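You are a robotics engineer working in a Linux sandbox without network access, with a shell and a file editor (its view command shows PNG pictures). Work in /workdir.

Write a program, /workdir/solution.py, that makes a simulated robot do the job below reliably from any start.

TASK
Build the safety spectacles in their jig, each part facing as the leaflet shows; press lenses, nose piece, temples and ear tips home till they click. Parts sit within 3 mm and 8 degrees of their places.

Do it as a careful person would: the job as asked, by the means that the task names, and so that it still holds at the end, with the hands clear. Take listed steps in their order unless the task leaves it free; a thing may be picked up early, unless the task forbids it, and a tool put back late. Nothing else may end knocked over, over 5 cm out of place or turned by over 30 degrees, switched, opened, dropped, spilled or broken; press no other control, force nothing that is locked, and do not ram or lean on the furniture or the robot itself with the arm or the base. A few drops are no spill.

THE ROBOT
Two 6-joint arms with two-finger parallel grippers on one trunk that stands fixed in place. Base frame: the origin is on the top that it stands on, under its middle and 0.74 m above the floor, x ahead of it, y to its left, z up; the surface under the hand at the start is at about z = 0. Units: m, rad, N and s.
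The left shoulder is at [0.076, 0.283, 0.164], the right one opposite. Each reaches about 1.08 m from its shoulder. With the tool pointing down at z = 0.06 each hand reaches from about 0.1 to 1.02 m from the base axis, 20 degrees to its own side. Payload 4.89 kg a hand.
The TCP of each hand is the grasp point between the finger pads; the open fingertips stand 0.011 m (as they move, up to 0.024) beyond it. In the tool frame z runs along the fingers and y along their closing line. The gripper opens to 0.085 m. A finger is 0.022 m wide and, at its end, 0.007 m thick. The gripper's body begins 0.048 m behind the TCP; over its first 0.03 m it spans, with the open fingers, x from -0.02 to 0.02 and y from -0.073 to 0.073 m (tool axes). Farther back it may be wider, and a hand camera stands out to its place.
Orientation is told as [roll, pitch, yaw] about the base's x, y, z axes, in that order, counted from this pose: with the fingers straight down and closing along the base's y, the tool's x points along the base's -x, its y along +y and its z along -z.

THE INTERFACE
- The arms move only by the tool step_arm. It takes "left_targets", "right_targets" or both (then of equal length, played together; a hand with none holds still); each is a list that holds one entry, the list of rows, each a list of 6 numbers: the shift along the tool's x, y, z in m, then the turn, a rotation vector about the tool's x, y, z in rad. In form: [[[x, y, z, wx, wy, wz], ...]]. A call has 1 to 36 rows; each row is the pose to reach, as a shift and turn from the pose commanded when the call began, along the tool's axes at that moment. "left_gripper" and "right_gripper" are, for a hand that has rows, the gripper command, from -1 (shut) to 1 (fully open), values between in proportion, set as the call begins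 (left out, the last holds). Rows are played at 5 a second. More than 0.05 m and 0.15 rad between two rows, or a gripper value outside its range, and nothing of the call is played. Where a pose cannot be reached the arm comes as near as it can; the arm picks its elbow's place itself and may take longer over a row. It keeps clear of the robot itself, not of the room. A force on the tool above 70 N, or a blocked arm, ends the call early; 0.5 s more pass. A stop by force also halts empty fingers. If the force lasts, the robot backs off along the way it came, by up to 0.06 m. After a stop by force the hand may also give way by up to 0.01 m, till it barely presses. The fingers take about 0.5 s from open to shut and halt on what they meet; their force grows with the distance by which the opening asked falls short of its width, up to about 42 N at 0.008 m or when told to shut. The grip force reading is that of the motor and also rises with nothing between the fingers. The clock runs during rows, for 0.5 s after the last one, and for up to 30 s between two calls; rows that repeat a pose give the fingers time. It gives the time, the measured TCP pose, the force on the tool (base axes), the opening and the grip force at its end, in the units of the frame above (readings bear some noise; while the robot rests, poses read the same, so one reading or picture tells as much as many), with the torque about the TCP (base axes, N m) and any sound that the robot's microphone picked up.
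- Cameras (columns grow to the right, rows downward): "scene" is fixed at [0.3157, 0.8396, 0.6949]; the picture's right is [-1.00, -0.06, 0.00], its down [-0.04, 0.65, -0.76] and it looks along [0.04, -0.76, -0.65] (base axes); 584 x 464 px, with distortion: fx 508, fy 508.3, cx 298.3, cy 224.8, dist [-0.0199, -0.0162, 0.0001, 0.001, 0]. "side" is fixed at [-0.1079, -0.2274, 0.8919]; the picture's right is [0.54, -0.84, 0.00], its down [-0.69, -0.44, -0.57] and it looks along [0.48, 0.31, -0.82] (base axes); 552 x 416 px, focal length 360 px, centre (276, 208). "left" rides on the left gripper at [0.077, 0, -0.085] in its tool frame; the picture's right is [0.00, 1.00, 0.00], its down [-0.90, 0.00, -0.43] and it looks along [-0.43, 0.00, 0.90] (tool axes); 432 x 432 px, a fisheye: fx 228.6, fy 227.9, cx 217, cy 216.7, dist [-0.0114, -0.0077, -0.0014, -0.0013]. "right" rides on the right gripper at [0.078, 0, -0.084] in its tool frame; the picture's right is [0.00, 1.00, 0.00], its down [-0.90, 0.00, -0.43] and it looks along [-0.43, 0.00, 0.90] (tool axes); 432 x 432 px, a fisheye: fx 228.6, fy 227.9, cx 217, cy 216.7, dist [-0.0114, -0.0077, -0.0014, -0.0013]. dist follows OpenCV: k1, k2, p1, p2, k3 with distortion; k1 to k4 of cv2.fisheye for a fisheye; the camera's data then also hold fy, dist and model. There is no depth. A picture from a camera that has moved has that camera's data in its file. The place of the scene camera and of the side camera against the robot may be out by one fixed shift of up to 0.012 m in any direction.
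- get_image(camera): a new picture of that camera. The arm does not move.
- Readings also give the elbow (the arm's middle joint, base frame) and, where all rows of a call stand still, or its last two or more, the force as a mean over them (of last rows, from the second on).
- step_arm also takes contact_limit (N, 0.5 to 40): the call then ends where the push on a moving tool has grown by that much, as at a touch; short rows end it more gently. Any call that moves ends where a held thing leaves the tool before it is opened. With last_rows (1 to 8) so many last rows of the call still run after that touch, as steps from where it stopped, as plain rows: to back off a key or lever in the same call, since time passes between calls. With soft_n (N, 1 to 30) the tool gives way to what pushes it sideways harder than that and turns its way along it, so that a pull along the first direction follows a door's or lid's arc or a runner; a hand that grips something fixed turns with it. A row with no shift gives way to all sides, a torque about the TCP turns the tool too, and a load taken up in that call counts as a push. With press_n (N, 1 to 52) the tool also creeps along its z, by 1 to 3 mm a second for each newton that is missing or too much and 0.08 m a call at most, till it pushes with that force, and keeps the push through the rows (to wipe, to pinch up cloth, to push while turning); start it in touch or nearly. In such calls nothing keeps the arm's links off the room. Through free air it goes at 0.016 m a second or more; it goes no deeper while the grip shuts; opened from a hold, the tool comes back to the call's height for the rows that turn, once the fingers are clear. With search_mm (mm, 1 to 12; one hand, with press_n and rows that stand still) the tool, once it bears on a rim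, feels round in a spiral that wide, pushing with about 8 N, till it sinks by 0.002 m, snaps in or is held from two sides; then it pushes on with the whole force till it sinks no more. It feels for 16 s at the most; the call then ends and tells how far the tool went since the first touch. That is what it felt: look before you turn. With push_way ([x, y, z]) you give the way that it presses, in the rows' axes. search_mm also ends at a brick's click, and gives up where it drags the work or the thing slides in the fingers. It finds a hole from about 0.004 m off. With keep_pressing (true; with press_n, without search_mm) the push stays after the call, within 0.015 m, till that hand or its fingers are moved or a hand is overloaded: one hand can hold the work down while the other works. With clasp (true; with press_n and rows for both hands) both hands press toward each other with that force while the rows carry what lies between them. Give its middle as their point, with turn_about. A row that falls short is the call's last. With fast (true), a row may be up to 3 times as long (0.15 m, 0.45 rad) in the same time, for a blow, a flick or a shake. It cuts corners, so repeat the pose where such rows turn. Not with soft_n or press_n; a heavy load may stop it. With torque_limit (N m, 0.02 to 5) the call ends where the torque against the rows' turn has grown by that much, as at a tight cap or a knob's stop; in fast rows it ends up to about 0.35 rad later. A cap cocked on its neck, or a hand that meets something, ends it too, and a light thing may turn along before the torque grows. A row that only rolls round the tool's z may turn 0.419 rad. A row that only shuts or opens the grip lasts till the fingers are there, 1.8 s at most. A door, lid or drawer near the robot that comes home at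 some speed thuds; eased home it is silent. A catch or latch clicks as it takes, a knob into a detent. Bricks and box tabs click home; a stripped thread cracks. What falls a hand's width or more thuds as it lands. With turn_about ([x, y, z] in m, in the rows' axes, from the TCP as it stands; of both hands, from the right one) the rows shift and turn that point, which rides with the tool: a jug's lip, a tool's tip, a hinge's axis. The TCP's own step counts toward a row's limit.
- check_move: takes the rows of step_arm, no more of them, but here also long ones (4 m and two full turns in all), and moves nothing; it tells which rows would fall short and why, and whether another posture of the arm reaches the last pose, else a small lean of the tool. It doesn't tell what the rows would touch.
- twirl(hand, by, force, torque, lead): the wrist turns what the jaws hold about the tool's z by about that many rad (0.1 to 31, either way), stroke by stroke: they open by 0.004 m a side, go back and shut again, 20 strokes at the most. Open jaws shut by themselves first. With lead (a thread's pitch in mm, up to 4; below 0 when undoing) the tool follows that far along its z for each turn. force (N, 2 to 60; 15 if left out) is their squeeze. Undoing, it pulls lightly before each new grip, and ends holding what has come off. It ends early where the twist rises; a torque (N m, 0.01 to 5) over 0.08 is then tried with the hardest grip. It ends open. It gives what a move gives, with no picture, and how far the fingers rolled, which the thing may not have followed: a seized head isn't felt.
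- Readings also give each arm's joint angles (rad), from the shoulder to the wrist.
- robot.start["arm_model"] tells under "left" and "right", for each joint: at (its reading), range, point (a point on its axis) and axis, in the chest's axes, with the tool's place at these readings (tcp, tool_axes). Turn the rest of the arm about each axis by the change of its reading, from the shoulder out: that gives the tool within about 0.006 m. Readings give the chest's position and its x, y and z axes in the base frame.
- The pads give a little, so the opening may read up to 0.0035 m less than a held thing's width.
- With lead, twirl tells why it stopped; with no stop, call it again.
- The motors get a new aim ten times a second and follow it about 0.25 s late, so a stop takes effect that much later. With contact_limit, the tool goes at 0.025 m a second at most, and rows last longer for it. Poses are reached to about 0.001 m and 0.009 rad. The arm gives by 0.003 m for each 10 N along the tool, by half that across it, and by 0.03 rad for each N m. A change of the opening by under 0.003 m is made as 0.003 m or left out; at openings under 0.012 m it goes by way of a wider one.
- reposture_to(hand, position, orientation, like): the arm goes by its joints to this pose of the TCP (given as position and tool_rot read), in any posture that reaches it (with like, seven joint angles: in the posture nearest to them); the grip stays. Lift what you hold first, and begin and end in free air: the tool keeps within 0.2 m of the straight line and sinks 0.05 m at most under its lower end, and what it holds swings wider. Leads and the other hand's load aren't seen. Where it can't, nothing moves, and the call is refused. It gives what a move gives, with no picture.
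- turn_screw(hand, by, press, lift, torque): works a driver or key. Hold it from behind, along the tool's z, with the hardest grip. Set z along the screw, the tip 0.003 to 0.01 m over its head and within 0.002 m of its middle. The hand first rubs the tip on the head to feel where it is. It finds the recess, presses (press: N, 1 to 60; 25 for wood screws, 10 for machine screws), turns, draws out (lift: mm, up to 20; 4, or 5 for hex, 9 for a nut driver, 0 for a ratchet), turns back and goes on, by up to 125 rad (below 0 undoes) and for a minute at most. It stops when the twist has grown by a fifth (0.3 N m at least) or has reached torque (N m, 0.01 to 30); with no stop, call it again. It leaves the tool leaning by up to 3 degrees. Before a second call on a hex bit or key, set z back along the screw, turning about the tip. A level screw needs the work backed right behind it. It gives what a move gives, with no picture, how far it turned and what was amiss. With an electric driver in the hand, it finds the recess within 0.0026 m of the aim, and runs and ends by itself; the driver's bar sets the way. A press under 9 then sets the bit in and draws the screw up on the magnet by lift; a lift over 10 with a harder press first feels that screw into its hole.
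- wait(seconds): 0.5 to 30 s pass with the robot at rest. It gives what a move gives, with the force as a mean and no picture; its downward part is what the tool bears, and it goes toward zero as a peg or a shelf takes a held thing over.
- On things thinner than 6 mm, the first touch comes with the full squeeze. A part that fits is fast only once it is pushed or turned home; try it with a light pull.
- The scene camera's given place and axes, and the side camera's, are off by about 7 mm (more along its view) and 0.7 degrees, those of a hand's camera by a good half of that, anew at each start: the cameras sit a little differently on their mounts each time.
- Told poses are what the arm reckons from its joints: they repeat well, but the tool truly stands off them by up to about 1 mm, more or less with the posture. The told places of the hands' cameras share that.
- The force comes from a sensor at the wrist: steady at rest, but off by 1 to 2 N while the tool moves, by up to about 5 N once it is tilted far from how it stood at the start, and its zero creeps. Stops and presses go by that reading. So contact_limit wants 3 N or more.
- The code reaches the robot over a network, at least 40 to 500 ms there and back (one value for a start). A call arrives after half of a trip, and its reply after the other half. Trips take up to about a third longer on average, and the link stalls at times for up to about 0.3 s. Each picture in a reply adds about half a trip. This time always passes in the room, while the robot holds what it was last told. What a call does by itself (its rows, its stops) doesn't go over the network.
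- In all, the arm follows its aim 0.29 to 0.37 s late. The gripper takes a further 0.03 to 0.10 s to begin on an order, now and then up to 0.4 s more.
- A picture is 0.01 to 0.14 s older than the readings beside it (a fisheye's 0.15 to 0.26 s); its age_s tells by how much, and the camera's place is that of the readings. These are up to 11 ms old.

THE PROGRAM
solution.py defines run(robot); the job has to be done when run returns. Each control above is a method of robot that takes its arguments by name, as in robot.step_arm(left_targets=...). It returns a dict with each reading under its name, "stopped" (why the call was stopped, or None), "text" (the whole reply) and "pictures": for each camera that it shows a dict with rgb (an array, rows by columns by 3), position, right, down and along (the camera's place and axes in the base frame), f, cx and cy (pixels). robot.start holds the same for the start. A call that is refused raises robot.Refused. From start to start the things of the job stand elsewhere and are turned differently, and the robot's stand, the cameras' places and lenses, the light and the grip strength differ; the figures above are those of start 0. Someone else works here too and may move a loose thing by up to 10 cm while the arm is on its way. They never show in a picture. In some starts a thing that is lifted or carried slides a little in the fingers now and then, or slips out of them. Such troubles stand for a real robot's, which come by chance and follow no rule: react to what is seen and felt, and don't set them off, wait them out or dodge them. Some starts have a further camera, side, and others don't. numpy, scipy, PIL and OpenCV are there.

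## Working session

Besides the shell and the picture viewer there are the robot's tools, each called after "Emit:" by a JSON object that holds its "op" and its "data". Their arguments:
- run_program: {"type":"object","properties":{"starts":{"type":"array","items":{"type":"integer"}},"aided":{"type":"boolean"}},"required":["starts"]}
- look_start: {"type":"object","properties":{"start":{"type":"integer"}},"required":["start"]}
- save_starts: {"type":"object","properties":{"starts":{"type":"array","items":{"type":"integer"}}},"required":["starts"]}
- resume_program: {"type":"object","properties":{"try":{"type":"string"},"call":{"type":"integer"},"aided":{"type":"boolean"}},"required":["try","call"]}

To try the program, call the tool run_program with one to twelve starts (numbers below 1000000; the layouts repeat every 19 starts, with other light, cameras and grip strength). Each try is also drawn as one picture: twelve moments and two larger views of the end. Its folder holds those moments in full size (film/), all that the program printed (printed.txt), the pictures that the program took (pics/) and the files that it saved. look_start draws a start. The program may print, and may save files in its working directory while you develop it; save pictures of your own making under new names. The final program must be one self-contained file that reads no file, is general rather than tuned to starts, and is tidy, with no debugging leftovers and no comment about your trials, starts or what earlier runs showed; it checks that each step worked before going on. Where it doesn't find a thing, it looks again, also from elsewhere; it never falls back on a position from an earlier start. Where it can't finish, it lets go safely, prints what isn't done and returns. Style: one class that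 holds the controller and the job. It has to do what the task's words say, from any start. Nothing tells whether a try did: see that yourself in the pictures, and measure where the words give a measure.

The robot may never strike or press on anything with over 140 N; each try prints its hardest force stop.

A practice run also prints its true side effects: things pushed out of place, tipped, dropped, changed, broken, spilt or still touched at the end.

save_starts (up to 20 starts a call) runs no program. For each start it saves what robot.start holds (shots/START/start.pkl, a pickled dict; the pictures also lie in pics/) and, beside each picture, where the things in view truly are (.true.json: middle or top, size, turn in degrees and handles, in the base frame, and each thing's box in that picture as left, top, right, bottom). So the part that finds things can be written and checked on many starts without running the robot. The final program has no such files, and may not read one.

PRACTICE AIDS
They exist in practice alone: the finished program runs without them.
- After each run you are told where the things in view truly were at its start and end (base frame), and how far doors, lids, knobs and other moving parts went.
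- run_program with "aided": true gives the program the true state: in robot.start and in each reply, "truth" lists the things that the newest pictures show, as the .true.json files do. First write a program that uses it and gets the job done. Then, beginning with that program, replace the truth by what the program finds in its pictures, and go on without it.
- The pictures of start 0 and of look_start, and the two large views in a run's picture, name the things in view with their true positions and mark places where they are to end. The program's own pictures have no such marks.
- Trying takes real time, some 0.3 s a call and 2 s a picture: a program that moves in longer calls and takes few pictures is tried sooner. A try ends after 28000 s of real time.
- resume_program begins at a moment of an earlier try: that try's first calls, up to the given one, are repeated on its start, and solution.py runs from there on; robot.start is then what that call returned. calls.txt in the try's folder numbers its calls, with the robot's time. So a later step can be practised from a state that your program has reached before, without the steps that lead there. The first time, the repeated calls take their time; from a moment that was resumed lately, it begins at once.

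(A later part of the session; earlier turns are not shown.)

```bash
cd /workdir; wc -l src/*; cat src/00_head.py src/10_geometry.py src/15_shapes.py
```

```text
   15 src/00_head.py
   61 src/10_geometry.py
  109 src/15_shapes.py
  242 src/20_arm.py
  514 src/30_vision.py
  868 src/40_robot.py
 1809 total
"""Builds the safety spectacles in their jig."""
import functools
import itertools
import re
from types import SimpleNamespace

import cv2
import numpy as np
from numpy.linalg import norm
from scipy import ndimage
from scipy.spatial import ConvexHull
from scipy.spatial.distance import cdist
from scipy.spatial.transform import Rotation

MM = 0.001


# ---------------------------------------------------------------- poses

def pose(place=(0.0, 0.0, 0.0), axes=None):
    """A 4 x 4 pose from a place and a rotation matrix."""
    T = np.eye(4)
    T[:3, 3] = place
    if axes is not None:
        T[:3, :3] = axes
    return T


def shift(x=0.0, y=0.0, z=0.0):
    return pose((x, y, z))


def turn(axis, degrees):
    return pose(axes=Rotation.from_euler(axis, degrees, degrees=True).as_matrix())


def twist(step):
    """The pose of a shift and a rotation vector, given as six numbers."""
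    return pose(step[:3], cv2.Rodrigues(np.array(step[3:], float))[0])


def untwist(T):
    return np.concatenate([T[:3, 3], Rotation.from_matrix(T[:3, :3]).as_rotvec()])


def nudge(T, step):
    """T shifted, and turned about its own origin, along the outer axes."""
    return pose(T[:3, 3] + step[:3], twist(step)[:3, :3] @ T[:3, :3])


def between(A, B):
    """The six numbers that nudge A onto B."""
    return untwist(pose(B[:3, 3] - A[:3, 3], B[:3, :3] @ A[:3, :3].T))


def inverse(T):
    return pose(-T[:3, :3].T @ T[:3, 3], T[:3, :3].T)


def apply(T, points):
    return np.asarray(points) @ T[:3, :3].T + T[:3, 3]


def gap(A, B):
    """Distance in m and angle in degrees between two poses."""
    step = between(A, B)
    return norm(step[:3]), np.degrees(norm(step[3:]))


def tilt(T):
    """Degrees between a pose's z axis and the vertical."""
    return np.degrees(np.arccos(np.clip(T[2, 2], -1, 1)))


def heading(T):
    return np.degrees(np.arctan2(T[1, 0], T[0, 0]))


# ---------------------------------------------------------------- the things, as convex pieces
# All share the frame's axes: x along the frame, y toward its brow, z up. Sizes are given in mm.

def block(x0, x1, y0, y1, z0, z1):
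    return np.array(list(itertools.product((x0, x1), (y0, y1), (z0, z1)))) * MM


def oval(half_x, half_y, z, fullness):
    angle = (np.arange(32) + 0.5) * np.pi / 16
    x, y = (np.sign(v) * np.abs(v) ** 0.8 for v in (np.cos(angle), np.sin(angle)))
    radius = (np.abs(x) ** fullness + np.abs(y) ** fullness) ** (-1 / fullness)
    return np.column_stack([half_x * radius * x, half_y * radius * y, np.full(32, z)]) * MM


def section(half_x, y0, y1, z0, z1, bevel=0.0):
    """A cut through a rod, from its edge at (y0, z0) to that at (y1, z1)."""
    corners = ((bevel, 0), (0, 0.15), (0, 0.85), (bevel, 1)) if bevel else ((0, 0), (0, 1))
    return MM * np.array([(side * (half_x - cut), y0 + (y1 - y0) * at, z0 + (z1 - z0) * at)
                          for side in (-1, 1) for cut, at in corners])


def rod(*sections):
    return [np.concatenate(pair) for pair in zip(sections, sections[1:])]


def frame_shape():
    pieces = [block(-8.5, 8.5, 2.8, 15.2, 0, 5.6)]
    rim = np.stack([oval(27.8, 20.55, 0, 3.47), oval(27.8, 20.55, 5.0, 3.47),
                    oval(23.0, 15.55, 1.5, 3.65), oval(23.0, 15.55, 0, 3.65)], axis=1)
    for side in (-1, 1):
        pieces += [np.concatenate([rim[k], rim[k - 1]]) + [side * 0.033, 0, 0] for k in range(32)]
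        pieces += [block(side * 61.5, side * 71.5, 1, 17, 0, 7.5), block(side * 58, side * 63, 1, 14.2, 0, 5)]
    return pieces


def nose_wing(side):
    return np.concatenate([block(side * 2.4, side * 6.2, -5, -5, 0.2, 9.6),
                           block(side * 6.3, side * 9.5, -21.7, -21.7, 0.3, 10.0)])


SHIELD_WING = ((-7.6, 0), (-30.7, 0), (-28.7, 15.7), (-19.5, 30.3), (-10.1, 34.7), (-7.6, 34.0))
SHAPES = {
    "frame": frame_shape(),
    "lens": [np.concatenate([oval(24.1, 16.7, 0, 3.7), oval(24.35, 16.9, 7.4, 3.7)])],
    "nose piece": [block(-5.9, 5.9, -5, 5, 0, 9.6), block(-1.9, 1.9, -2.9, 2.9, -4.9, 0),
                   nose_wing(-1), nose_wing(1)],
    "temple": rod(section(2.3, -5.5, 5.5, 0, 0), section(2.2, -5.4, 5.5, 30, 30),
                  section(1.85, -0.5, 5.5, 88, 88), section(1.85, -0.4, 5.5, 115, 115)),
    "side shield": [block(-4.55, 4.55, -7.7, 7.7, 0, 24),
                    MM * np.array([(x, y, z) for x in (-1.15, 1.15) for y, z in SHIELD_WING])],
    "ear tip": rod(section(4.5, -6, 6, 0, 0, 1.5), section(4.5, -6, 6, 15, 15, 1.5),
                   section(4.1, -7.2, 2.6, 22.9, 25.9, 1.5), section(4.1, -13.9, -6.5, 33.7, 38.7, 1.5),
                   section(3.3, -18.7, -12.8, 42, 43, 1.5)),
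    "holder": [block(-85, 85, -70, 70, 0, 12)] + [
        piece for y in (-34, 38) for piece in (block(-66, -54, y - 9, y + 9, 12, 30),
                                               block(-2, 2, y - 5, y + 5, 12, 30))],
    "lens rest": [block(-85, 85, -70, 70, 0, 12), block(-61, -29, 16, 46, 12, 21),
                  block(29, 61, 16, 46, 12, 21)],
    "jig": [block(-99, 99, -44, 44, 0, 8), block(-81, 81, -32, 32, 8, 26), block(-79, 79, -26, 26, 26, 31)],
}
SHAPES["leaflet"] = [block(-210, 210, 0, 40, 0, 298)]
SOCKETS = {kind: [shift(x, y, 0.012) for y in (-0.034, 0.038)] for kind, x in (("temple", -0.06), ("ear tip", 0.06))}
PATIENCE = 14
JIG_HEIGHT = 0.026
TABLE = ((-0.02, -0.58), (0.66, 0.66))
COLOURS = {"frame": "blue", "lens": "amber", "nose piece": "orange", "temple": "striped",
           "side shield": "smoke", "ear tip": "orange", "holder": "solid", "lens rest": "solid"}
# How cool the mat, cream, bare metal and grey look at the mat's brightness and for each step brighter,
# and which of them the pieces of the fixtures show.
COOLNESS = ((-0.025, 0.03), (-0.135, 0.15), (0.0, 0.04), (0.04, 0.025))
SURFACES = {"jig": (2, 2, 1), "holder": (1, 1, 1, 1, 1), "lens rest": (3, 3, 3)}
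# How each part can rest, the way in which it is built in coming first.
ON_A_SIDE = [np.eye(4), turn("y", 90), turn("y", -90)]
RESTS = {"lens": [np.eye(4), turn("x", 180), turn("x", 90), turn("x", -90)],
         "nose piece": [turn("x", 15), turn("x", 180), turn("x", -90),
                        turn("y", 90) @ turn("z", -8), turn("y", -90) @ turn("z", 8), np.eye(4)],
         "temple": ON_A_SIDE, "side shield": ON_A_SIDE, "ear tip": ON_A_SIDE}
# Coarser stand-ins, for keeping clear of things.
BULK = dict(SHAPES, frame=[block(-61, 61, -20.5, 20.5, 0, 5.5), block(-71.5, -61.5, 1, 17, 0, 7.5),
                           block(61.5, 71.5, 1, 17, 0, 7.5)],
            lens=[block(-24.3, 24.3, -11, 11, 0, 7.5), block(-21.5, 21.5, -15, 15, 0, 7.5),
                  block(-16, 16, -16.9, 16.9, 0, 7.5)])
# Where the pads may grip: closing axis, spot, width, ideal depth of the spot behind the fingertips,
# and whether the part can be built in from that grip.
HOLDS = {"lens": [("y", (0, 0, 5.5), 33.8, 3, True), ("x", (0, 0, 5.5), 48.7, 3, True)],
         "nose piece": [("x", (0, 2.5, 7), 11.8, 2.5, True), ("y", (0, -8, 5), 26.7, 3, False),
                        ("x", (0, -19, 5), 19, 4, False)],
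         "temple": [("x", (0, 2.5, 85), 3.8, 15, True), ("y", (0, 2.5, 100), 5.9, 3, True)],
         "side shield": [("x", (0, 0, 14), 9.1, 5, True), ("x", (0, -20, 13), 2.3, 5, True),
                         ("y", (0, -11, 8), 37.6, 3, False)],
         "ear tip": [("x", (0, 0, 12), 9, 5, True), ("y", (0, 0, 8), 12, 3, True)]}
# The leaflet's steps in their order: the part and its seat in the frame's axes.
STEPS = [(kind, shift(side * x * MM, y * MM, z * MM)) for kind, x, y, z in (
    ("lens", 33, 0, 1.5), ("nose piece", 0, 9, 5.6), ("temple", 66.5, 9, 7.5),
    ("side shield", 66.5, 9, 7.5), ("ear tip", 66.5, 11.6, 108.6)) for side in ((-1, 1) if x else (0,))]
# The height above its seat at which a part meets the rim, and that at which it waits to be pressed.
RIM = {"lens": 0.004, "nose piece": 0.005, "temple": 0.0065, "side shield": 0.115, "ear tip": 0.014}
CATCH = {"lens": 0.001, "nose piece": 0.001, "temple": 0.0012, "side shield": 0.0, "ear tip": 0.0102}
INSIDE = {"lens": 0.0033, "nose piece": 0.0044, "temple": 0.0037, "side shield": 0.106, "ear tip": 0.0126}
# Where to try for the mouth of a seat, in mm across and along the pads' closing line.
PECKS = ((0, 0), (1.4, 0), (-1.4, 0), (0, 1.2), (0, -1.2), (0, 0), (2.8, 0), (-2.8, 0),
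         (1.4, 1.2), (-1.4, -1.2), (1.4, -1.2), (-1.4, 1.2), (4.2, 0), (-4.2, 0))
APPROACH = {"lens": 0.03, "nose piece": 0.035, "temple": 0.06, "side shield": 0.045, "ear tip": 0.05}
TALLEST = {"lens": 0.08, "nose piece": 0.08, "temple": 0.16, "side shield": 0.19, "ear tip": 0.2}
STANDING = ("lens", "nose piece", "side shield")
AKIN = {"amber": ("amber",), "orange": ("orange", "striped"), "striped": ("striped", "blue", "orange"),
        "smoke": ("smoke",)}
```

```bash
cd /workdir; cat src/20_arm.py
```

```text
# ---------------------------------------------------------------- arm and hand

HANDS = ("left", "right")
OTHER = {"left": "right", "right": "left"}
DOWN = pose(axes=np.diag([-1.0, 1.0, -1.0]))
WIDEST = 0.085
SPARE = 0.007
CAMERA = np.array([0.0775, 0.0, -0.0845])


def hand_pose(place, yaw=0.0, lean=0.0):
    """A tool pose with the fingers down; a positive lean lowers the camera's side."""
    return pose(place) @ turn("z", yaw) @ turn("y", -lean) @ DOWN


def finger_reach(opening):
    """How far the fingertips stand beyond the TCP: they swing on an arc as they shut."""
    return np.sqrt(0.05715 ** 2 - (opening / 2 - 0.0053) ** 2) - 0.0328


def arm_build(model, chest):
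    """The lengths and joint ranges of an arm, from the robot's description of it."""
    point, axis = np.array(model["point"]), np.array(model["axis"])
    side = np.sign(axis[0][2])
    across = side * axis[1]
    tool_z = np.array(model["tool_axes"])[2]
    wrist = point[6] + tool_z * ((point[5] - point[6]) @ tool_z)
    return SimpleNamespace(
        base=point[0] + chest, side=side, ranges=np.array(model["range"])[[0, 1, 3, 4, 5, 6]],
        upper=norm(np.cross(point[3] - point[1], across)), fore=norm(np.cross(point[4] - point[3], across)),
        shoulder=(point[1] - point[0]) @ across, offset=(point[5] - point[0]) @ across,
        wrist=norm(wrist - point[5]), hand=norm(model["tcp"] - wrist))


def wrist_axes(arm, place, tool_z):
    """The wrist's place, the arm's bearing, its sideways axis and the middle wrist axis."""
    wrist = place - arm.hand * tool_z
    x, y = (wrist - arm.base)[:2]
    bearing = np.arctan2(y, x) - arm.side * np.arcsin(min(1.0, arm.offset / np.hypot(x, y)))
    across = np.array([-np.sin(bearing), np.cos(bearing), 0.0])
    middle = np.cross(tool_z, across)
    return wrist, bearing, across, middle / (norm(middle) + 1e-9)


def posture(arm, T):
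    """The elbow-up posture at a tool pose: joints, their room to the limits, links as capsules."""
    tool_z = T[:3, 2]
    wrist, bearing, across, middle = wrist_axes(arm, T[:3, 3], tool_z)
    ahead, inward = np.array([across[1], -across[0], 0.0]), arm.side * across
    knuckle = wrist - arm.wrist * middle
    out, up = (knuckle - arm.base) @ ahead, (knuckle - arm.base)[2]
    bend = np.arccos(np.clip((out ** 2 + up ** 2 - arm.upper ** 2 - arm.fore ** 2)
                             / (2 * arm.upper * arm.fore), -1, 1))
    lift = np.arctan2(out, up) - np.arctan2(arm.fore * np.sin(bend), arm.upper + arm.fore * np.cos(bend))
    joints = np.array([
        arm.side * bearing, lift, bend, lift + bend + np.arctan2(middle[2], middle @ ahead),
        np.arccos(np.clip(tool_z @ inward, -1, 1)), np.arctan2(T[:3, 1] @ middle, -T[:3, 0] @ middle)])
    room = min((joints - arm.ranges[:, 0]).min(), (arm.ranges[:, 1] - joints).min(),
               bend - 0.35, np.sin(joints[4]) - 0.3, 4 * ((wrist - arm.base) @ ahead - 0.08))
    elbow = arm.base + arm.upper * (np.sin(lift) * ahead + [0.0, 0.0, np.cos(lift)])
    forearm_end = knuckle - arm.offset * inward
    links = [(arm.base * [1, 1, 0], arm.base, 0.07),
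             (arm.base, arm.base + (arm.shoulder + 0.02) * inward, 0.064),
             (arm.base + arm.shoulder * inward, elbow + arm.shoulder * inward, 0.052),
             (elbow, elbow + (arm.shoulder + 0.02) * inward, 0.064),
             (elbow, forearm_end, 0.044),
             (forearm_end - 0.025 * inward, knuckle, 0.044),
             (knuckle - 0.025 * middle, wrist, 0.044),
             (wrist - 0.025 * tool_z, T[:3, 3] - 0.105 * tool_z, 0.044)]
    return SimpleNamespace(joints=joints, room=room, links=links)


def straight(A, B, stride=0.045):
    """Poses from A to B, a row apart, the last being B."""
    step = between(A, B)
    count = max(1, int(np.ceil(max(norm(step[:3]) / stride, norm(step[3:]) / 0.14))))
    return [nudge(A, step * k / count) for k in range(1, count + 1)]


def swing(arm, A, B):
    """Like straight, but the hand turns the way round that its last joint allows."""
    rolls = [posture(arm, T).joints[5] for T in (A, B)]
    count = max(len(straight(A, B)), int(abs(rolls[1] - rolls[0]) / 0.14))
    while True:
        way = [A]
        for share in np.arange(1, count + 1) / count:
            blend = A + share * (B - A)
            tool_z = blend[:3, 2] / norm(blend[:3, 2])
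            middle = wrist_axes(arm, blend[:3, 3], tool_z)[3]
            unrolled = pose(blend[:3, 3], np.array([-middle, np.cross(middle, tool_z), tool_z]).T)
            way.append(unrolled @ turn("z", np.degrees(rolls[0] + share * (rolls[1] - rolls[0]))))
        rows = [T for before, after in zip(way, way[1:]) for T in straight(before, after)]
        if len(rows) == count or count > 60:
            return rows
        count += 1 + count // 8


def filled(x, y, z, step, radius):
    """Balls (x, y, z, radius) that fill a box given by its three ranges in mm."""
    axes = [np.linspace(low + radius, high - radius, int(np.ceil((high - low - 2 * radius) / step)) + 1)
            for low, high in (x, y, z)]
    return np.array([(*place, radius) for place in itertools.product(*axes)]) * MM


# A finger, measured from the middle of its tip's inner edge, and what stays still on the hand.
FINGER = np.concatenate([filled((-11, 11), (0, 7), (-10, 0), 3, 0.5),
                         filled((-11, 11), (0, 7), (-38, -8), 4, 3.4),
                         filled((-8, 8), (5, 13.5), (-40, -6), 4, 4),
                         filled((-14, 14), (0, 32), (-58, -39), 7, 7)])
PALM = np.concatenate([filled((-20, 20), (-44, 44), (-105, -49), 12, 12),
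                       filled((-16, 16), (-70, 70), (-78, -52), 12, 12),
                       filled((67, 102), (-19, 19), (-119, -82), 9, 9),
                       filled((36, 76), (-10, 10), (-128, -102), 10, 9)])


@functools.lru_cache(maxsize=500)
def finger_balls(opening):
    """Balls that fill both fingers at an opening, in the tool's axes."""
    finger = FINGER + [0, opening / 2, finger_reach(opening), 0]
    knuckle = np.linspace([0, opening / 2 + 0.022, finger_reach(opening) - 0.05, 0.017],
                          [0, 0.057, -0.066, 0.017], 5)
    half = np.concatenate([finger, knuckle])
    return np.concatenate([half, half * [1, -1, 1, 1]])


def finger_blocks(opening):
    """The two fingers' ends as blocks, a little wider than they are."""
    half, tip = opening / 2 / MM + 0.3, finger_reach(opening) / MM
    return [block(-12, 12, side * half, side * (half + thick), tip - 45, tip - short)
            for side in (-1, 1) for thick, short in ((7.5, -0.7), (14, 5))]


def hand_balls(opening):
    return np.concatenate([finger_balls(opening), PALM])


def link_balls(links):
    return np.concatenate([np.linspace([*a, r], [*b, r], int(norm(b - a) / 0.025) + 2) for a, b, r in links])


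def carry(T, balls):
    return np.column_stack([apply(T, balls[:, :3]), balls[:, 3]])


def solids(T, shape):
    """The boxes round a shape's pieces at the pose T, each as its pose and half sizes."""
    return [(T @ pose((piece.min(0) + piece.max(0)) / 2), (piece.max(0) - piece.min(0)) / 2) for piece in shape]


def packed(boxes):
    """Boxes as arrays: poses, half sizes and half extents along the base's axes."""
    poses, half = (np.array(column) for column in zip(*boxes))
    return poses, half, (np.abs(poses[:, :3, :3]) @ half[..., None])[..., 0]


def clearance(balls, pack):
    """The least distance between balls and packed boxes, up to 0.04; below zero where they overlap."""
    poses, half, extent = pack
    low, high = (balls[:, :3] - balls[:, 3:]).min(0) - 0.04, (balls[:, :3] + balls[:, 3:]).max(0) + 0.04
    near = ((poses[:, :3, 3] + extent > low) & (poses[:, :3, 3] - extent < high)).all(1)
    out = np.abs((balls[:, :3] - poses[near, None, :3, 3]) @ poses[near, :3, :3]) - half[near, None]
    return (norm(np.maximum(out, 0), axis=2) + np.minimum(out.max(2), 0) - balls[:, 3]).min(initial=0.04)


def apart(some, others):
    """The least distance between two sets of balls."""
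    return (cdist(some[:, :3], others[:, :3]) - some[:, 3:] - others[:, 3]).min()


POLE = solids(shift(-0.005, 0, 0.1) @ turn("y", -12), [block(-18, 18, -18, 18, 0, 700)])
POLE_PACK = packed(POLE)
TRUNK = POLE + solids(np.eye(4), [block(-44, 44, -44, 44, 0, 75), block(-100, 70, -28, 28, 75, 104)])
TRUNK_BALLS = link_balls([(np.array(a), np.array(b), radius) for a, b, radius in (
    ((0, 0, 0), (0, 0, 0.04), 0.05), ((-0.07, 0, 0.085), (0.045, 0, 0.085), 0.033),
    ((0, 0, 0.1), (-0.13, 0, 0.7), 0.022))])
PARKED = {"left": hand_pose((0.47, 0.4, 0.42)), "right": hand_pose((0.47, -0.4, 0.42))}
# Raised and turned inward, an arm has its shoulder out of the way of what lies by its foot.
TUCKED = {"left": hand_pose((0.3, 0.1, 0.55)), "right": hand_pose((0.3, -0.1, 0.55))}


# ---------------------------------------------------------------- grips

@functools.cache
def skin(kind):
    """Points spread over and through a part."""
    pieces = []
    for piece in SHAPES[kind]:
        corners = piece[::3] if len(piece) > 16 else piece
        steps = int(np.ptp(piece, axis=0).max() / 0.002) + 2
        pieces.append(np.linspace(corners[:, None], corners[None], steps).reshape(-1, 3))
    points = np.concatenate(pieces)
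    return points[np.unique(np.rint(points / 0.0015), axis=0, return_index=True)[1]]


def fingertip_poses(kind, axis, spot, ideal):
    """Poses of the fingertips round a spot on a part; some stand just over the table that it may lie on."""
    for angle, side in itertools.product(range(-180, 180, 15), (0, -3, 3, -5.5, 5.5, -8, 8)):
        aimed = hand_pose(np.array(spot) * MM, 90 * (axis == "x"), angle) @ shift(side * MM)
        for depth in {ideal, 1.5, 3, 0.5 * ideal + 3}:
            yield angle, aimed @ shift(z=depth * MM)
        for up in (rest[2, :3] for rest in RESTS[kind][kind not in STANDING:]):
            if abs(up @ aimed[:3, 1]) < 0.2 and up @ aimed[:3, 2] < -0.4:
                corner = (apply(aimed, [(-0.011, 0, 0), (0.011, 0, 0)]) @ up).min()
                yield angle, shift(*up * ((skin(kind) @ up).min() + 0.0007 - corner)) @ aimed


@functools.cache
def grips(kind):
    """The ways to hold a part, each with the tool's pose in the part's axes, the width and a cost."""
    points, found = skin(kind), []
    for rank, (axis, spot, width, ideal, builds) in enumerate(HOLDS[kind]):
        for angle, tips in fingertip_poses(kind, axis, spot, ideal):
            x, y, z = apply(inverse(tips), points).T
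            held, firm = (y[(np.abs(x) < 0.011 - edge) & (z < -edge) & (z > -0.06)] for edge in (0, 0.0014))
            if len(firm) and all(abs(np.ptp(some) - width * MM) < 0.0016 for some in (held, firm)):
                tool = tips @ shift(0, (held.min() + held.max()) / 2, -finger_reach(np.ptp(held)))
                side, _, behind = apply(inverse(tips), np.array(spot) * MM) / MM
                cost = 0.5 * rank + abs(behind + ideal) / ideal + (side / 8) ** 2 + 2 * (1 - len(firm) / len(held)) ** 2
                found.append(SimpleNamespace(tool=tool, width=round(np.ptp(held), 4), builds=builds, cost=cost,
                                             group=(rank, angle)))
    return found


def roomy(kind, T, options, pack):
    """Those of the grips whose fingers have room round a part at T, shut and a little open."""
    steepest = 65 if kind in STANDING else 95
    return [grip for grip in options if 180 - tilt(T @ grip.tool) < steepest and all(
        clearance(carry(T @ grip.tool, finger_balls(grip.width + spare)), pack) > 0.0006 for spare in (0, SPARE))]


def centred(kind, tool, width):
    """A tool's pose in a part's axes, once the closing pads have squared the part up between them."""
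    T = inverse(tool)
    axis = T[:3, np.abs(T[1, :3]).argmax()]
    square = twist(np.concatenate([np.zeros(3), np.cross(axis * np.sign(axis[1]), (0, 1, 0))]))
    pad = shift(z=finger_reach(width) - 0.004)
    T = pad @ square @ inverse(pad) @ T
    x, y, z = apply(T, skin(kind)).T
    held = y[(np.abs(x) < 0.011) & (z < finger_reach(width))]
    return inverse(shift(y=-(held.min() + held.max()) / 2 if len(held) else 0.0) @ T)
```

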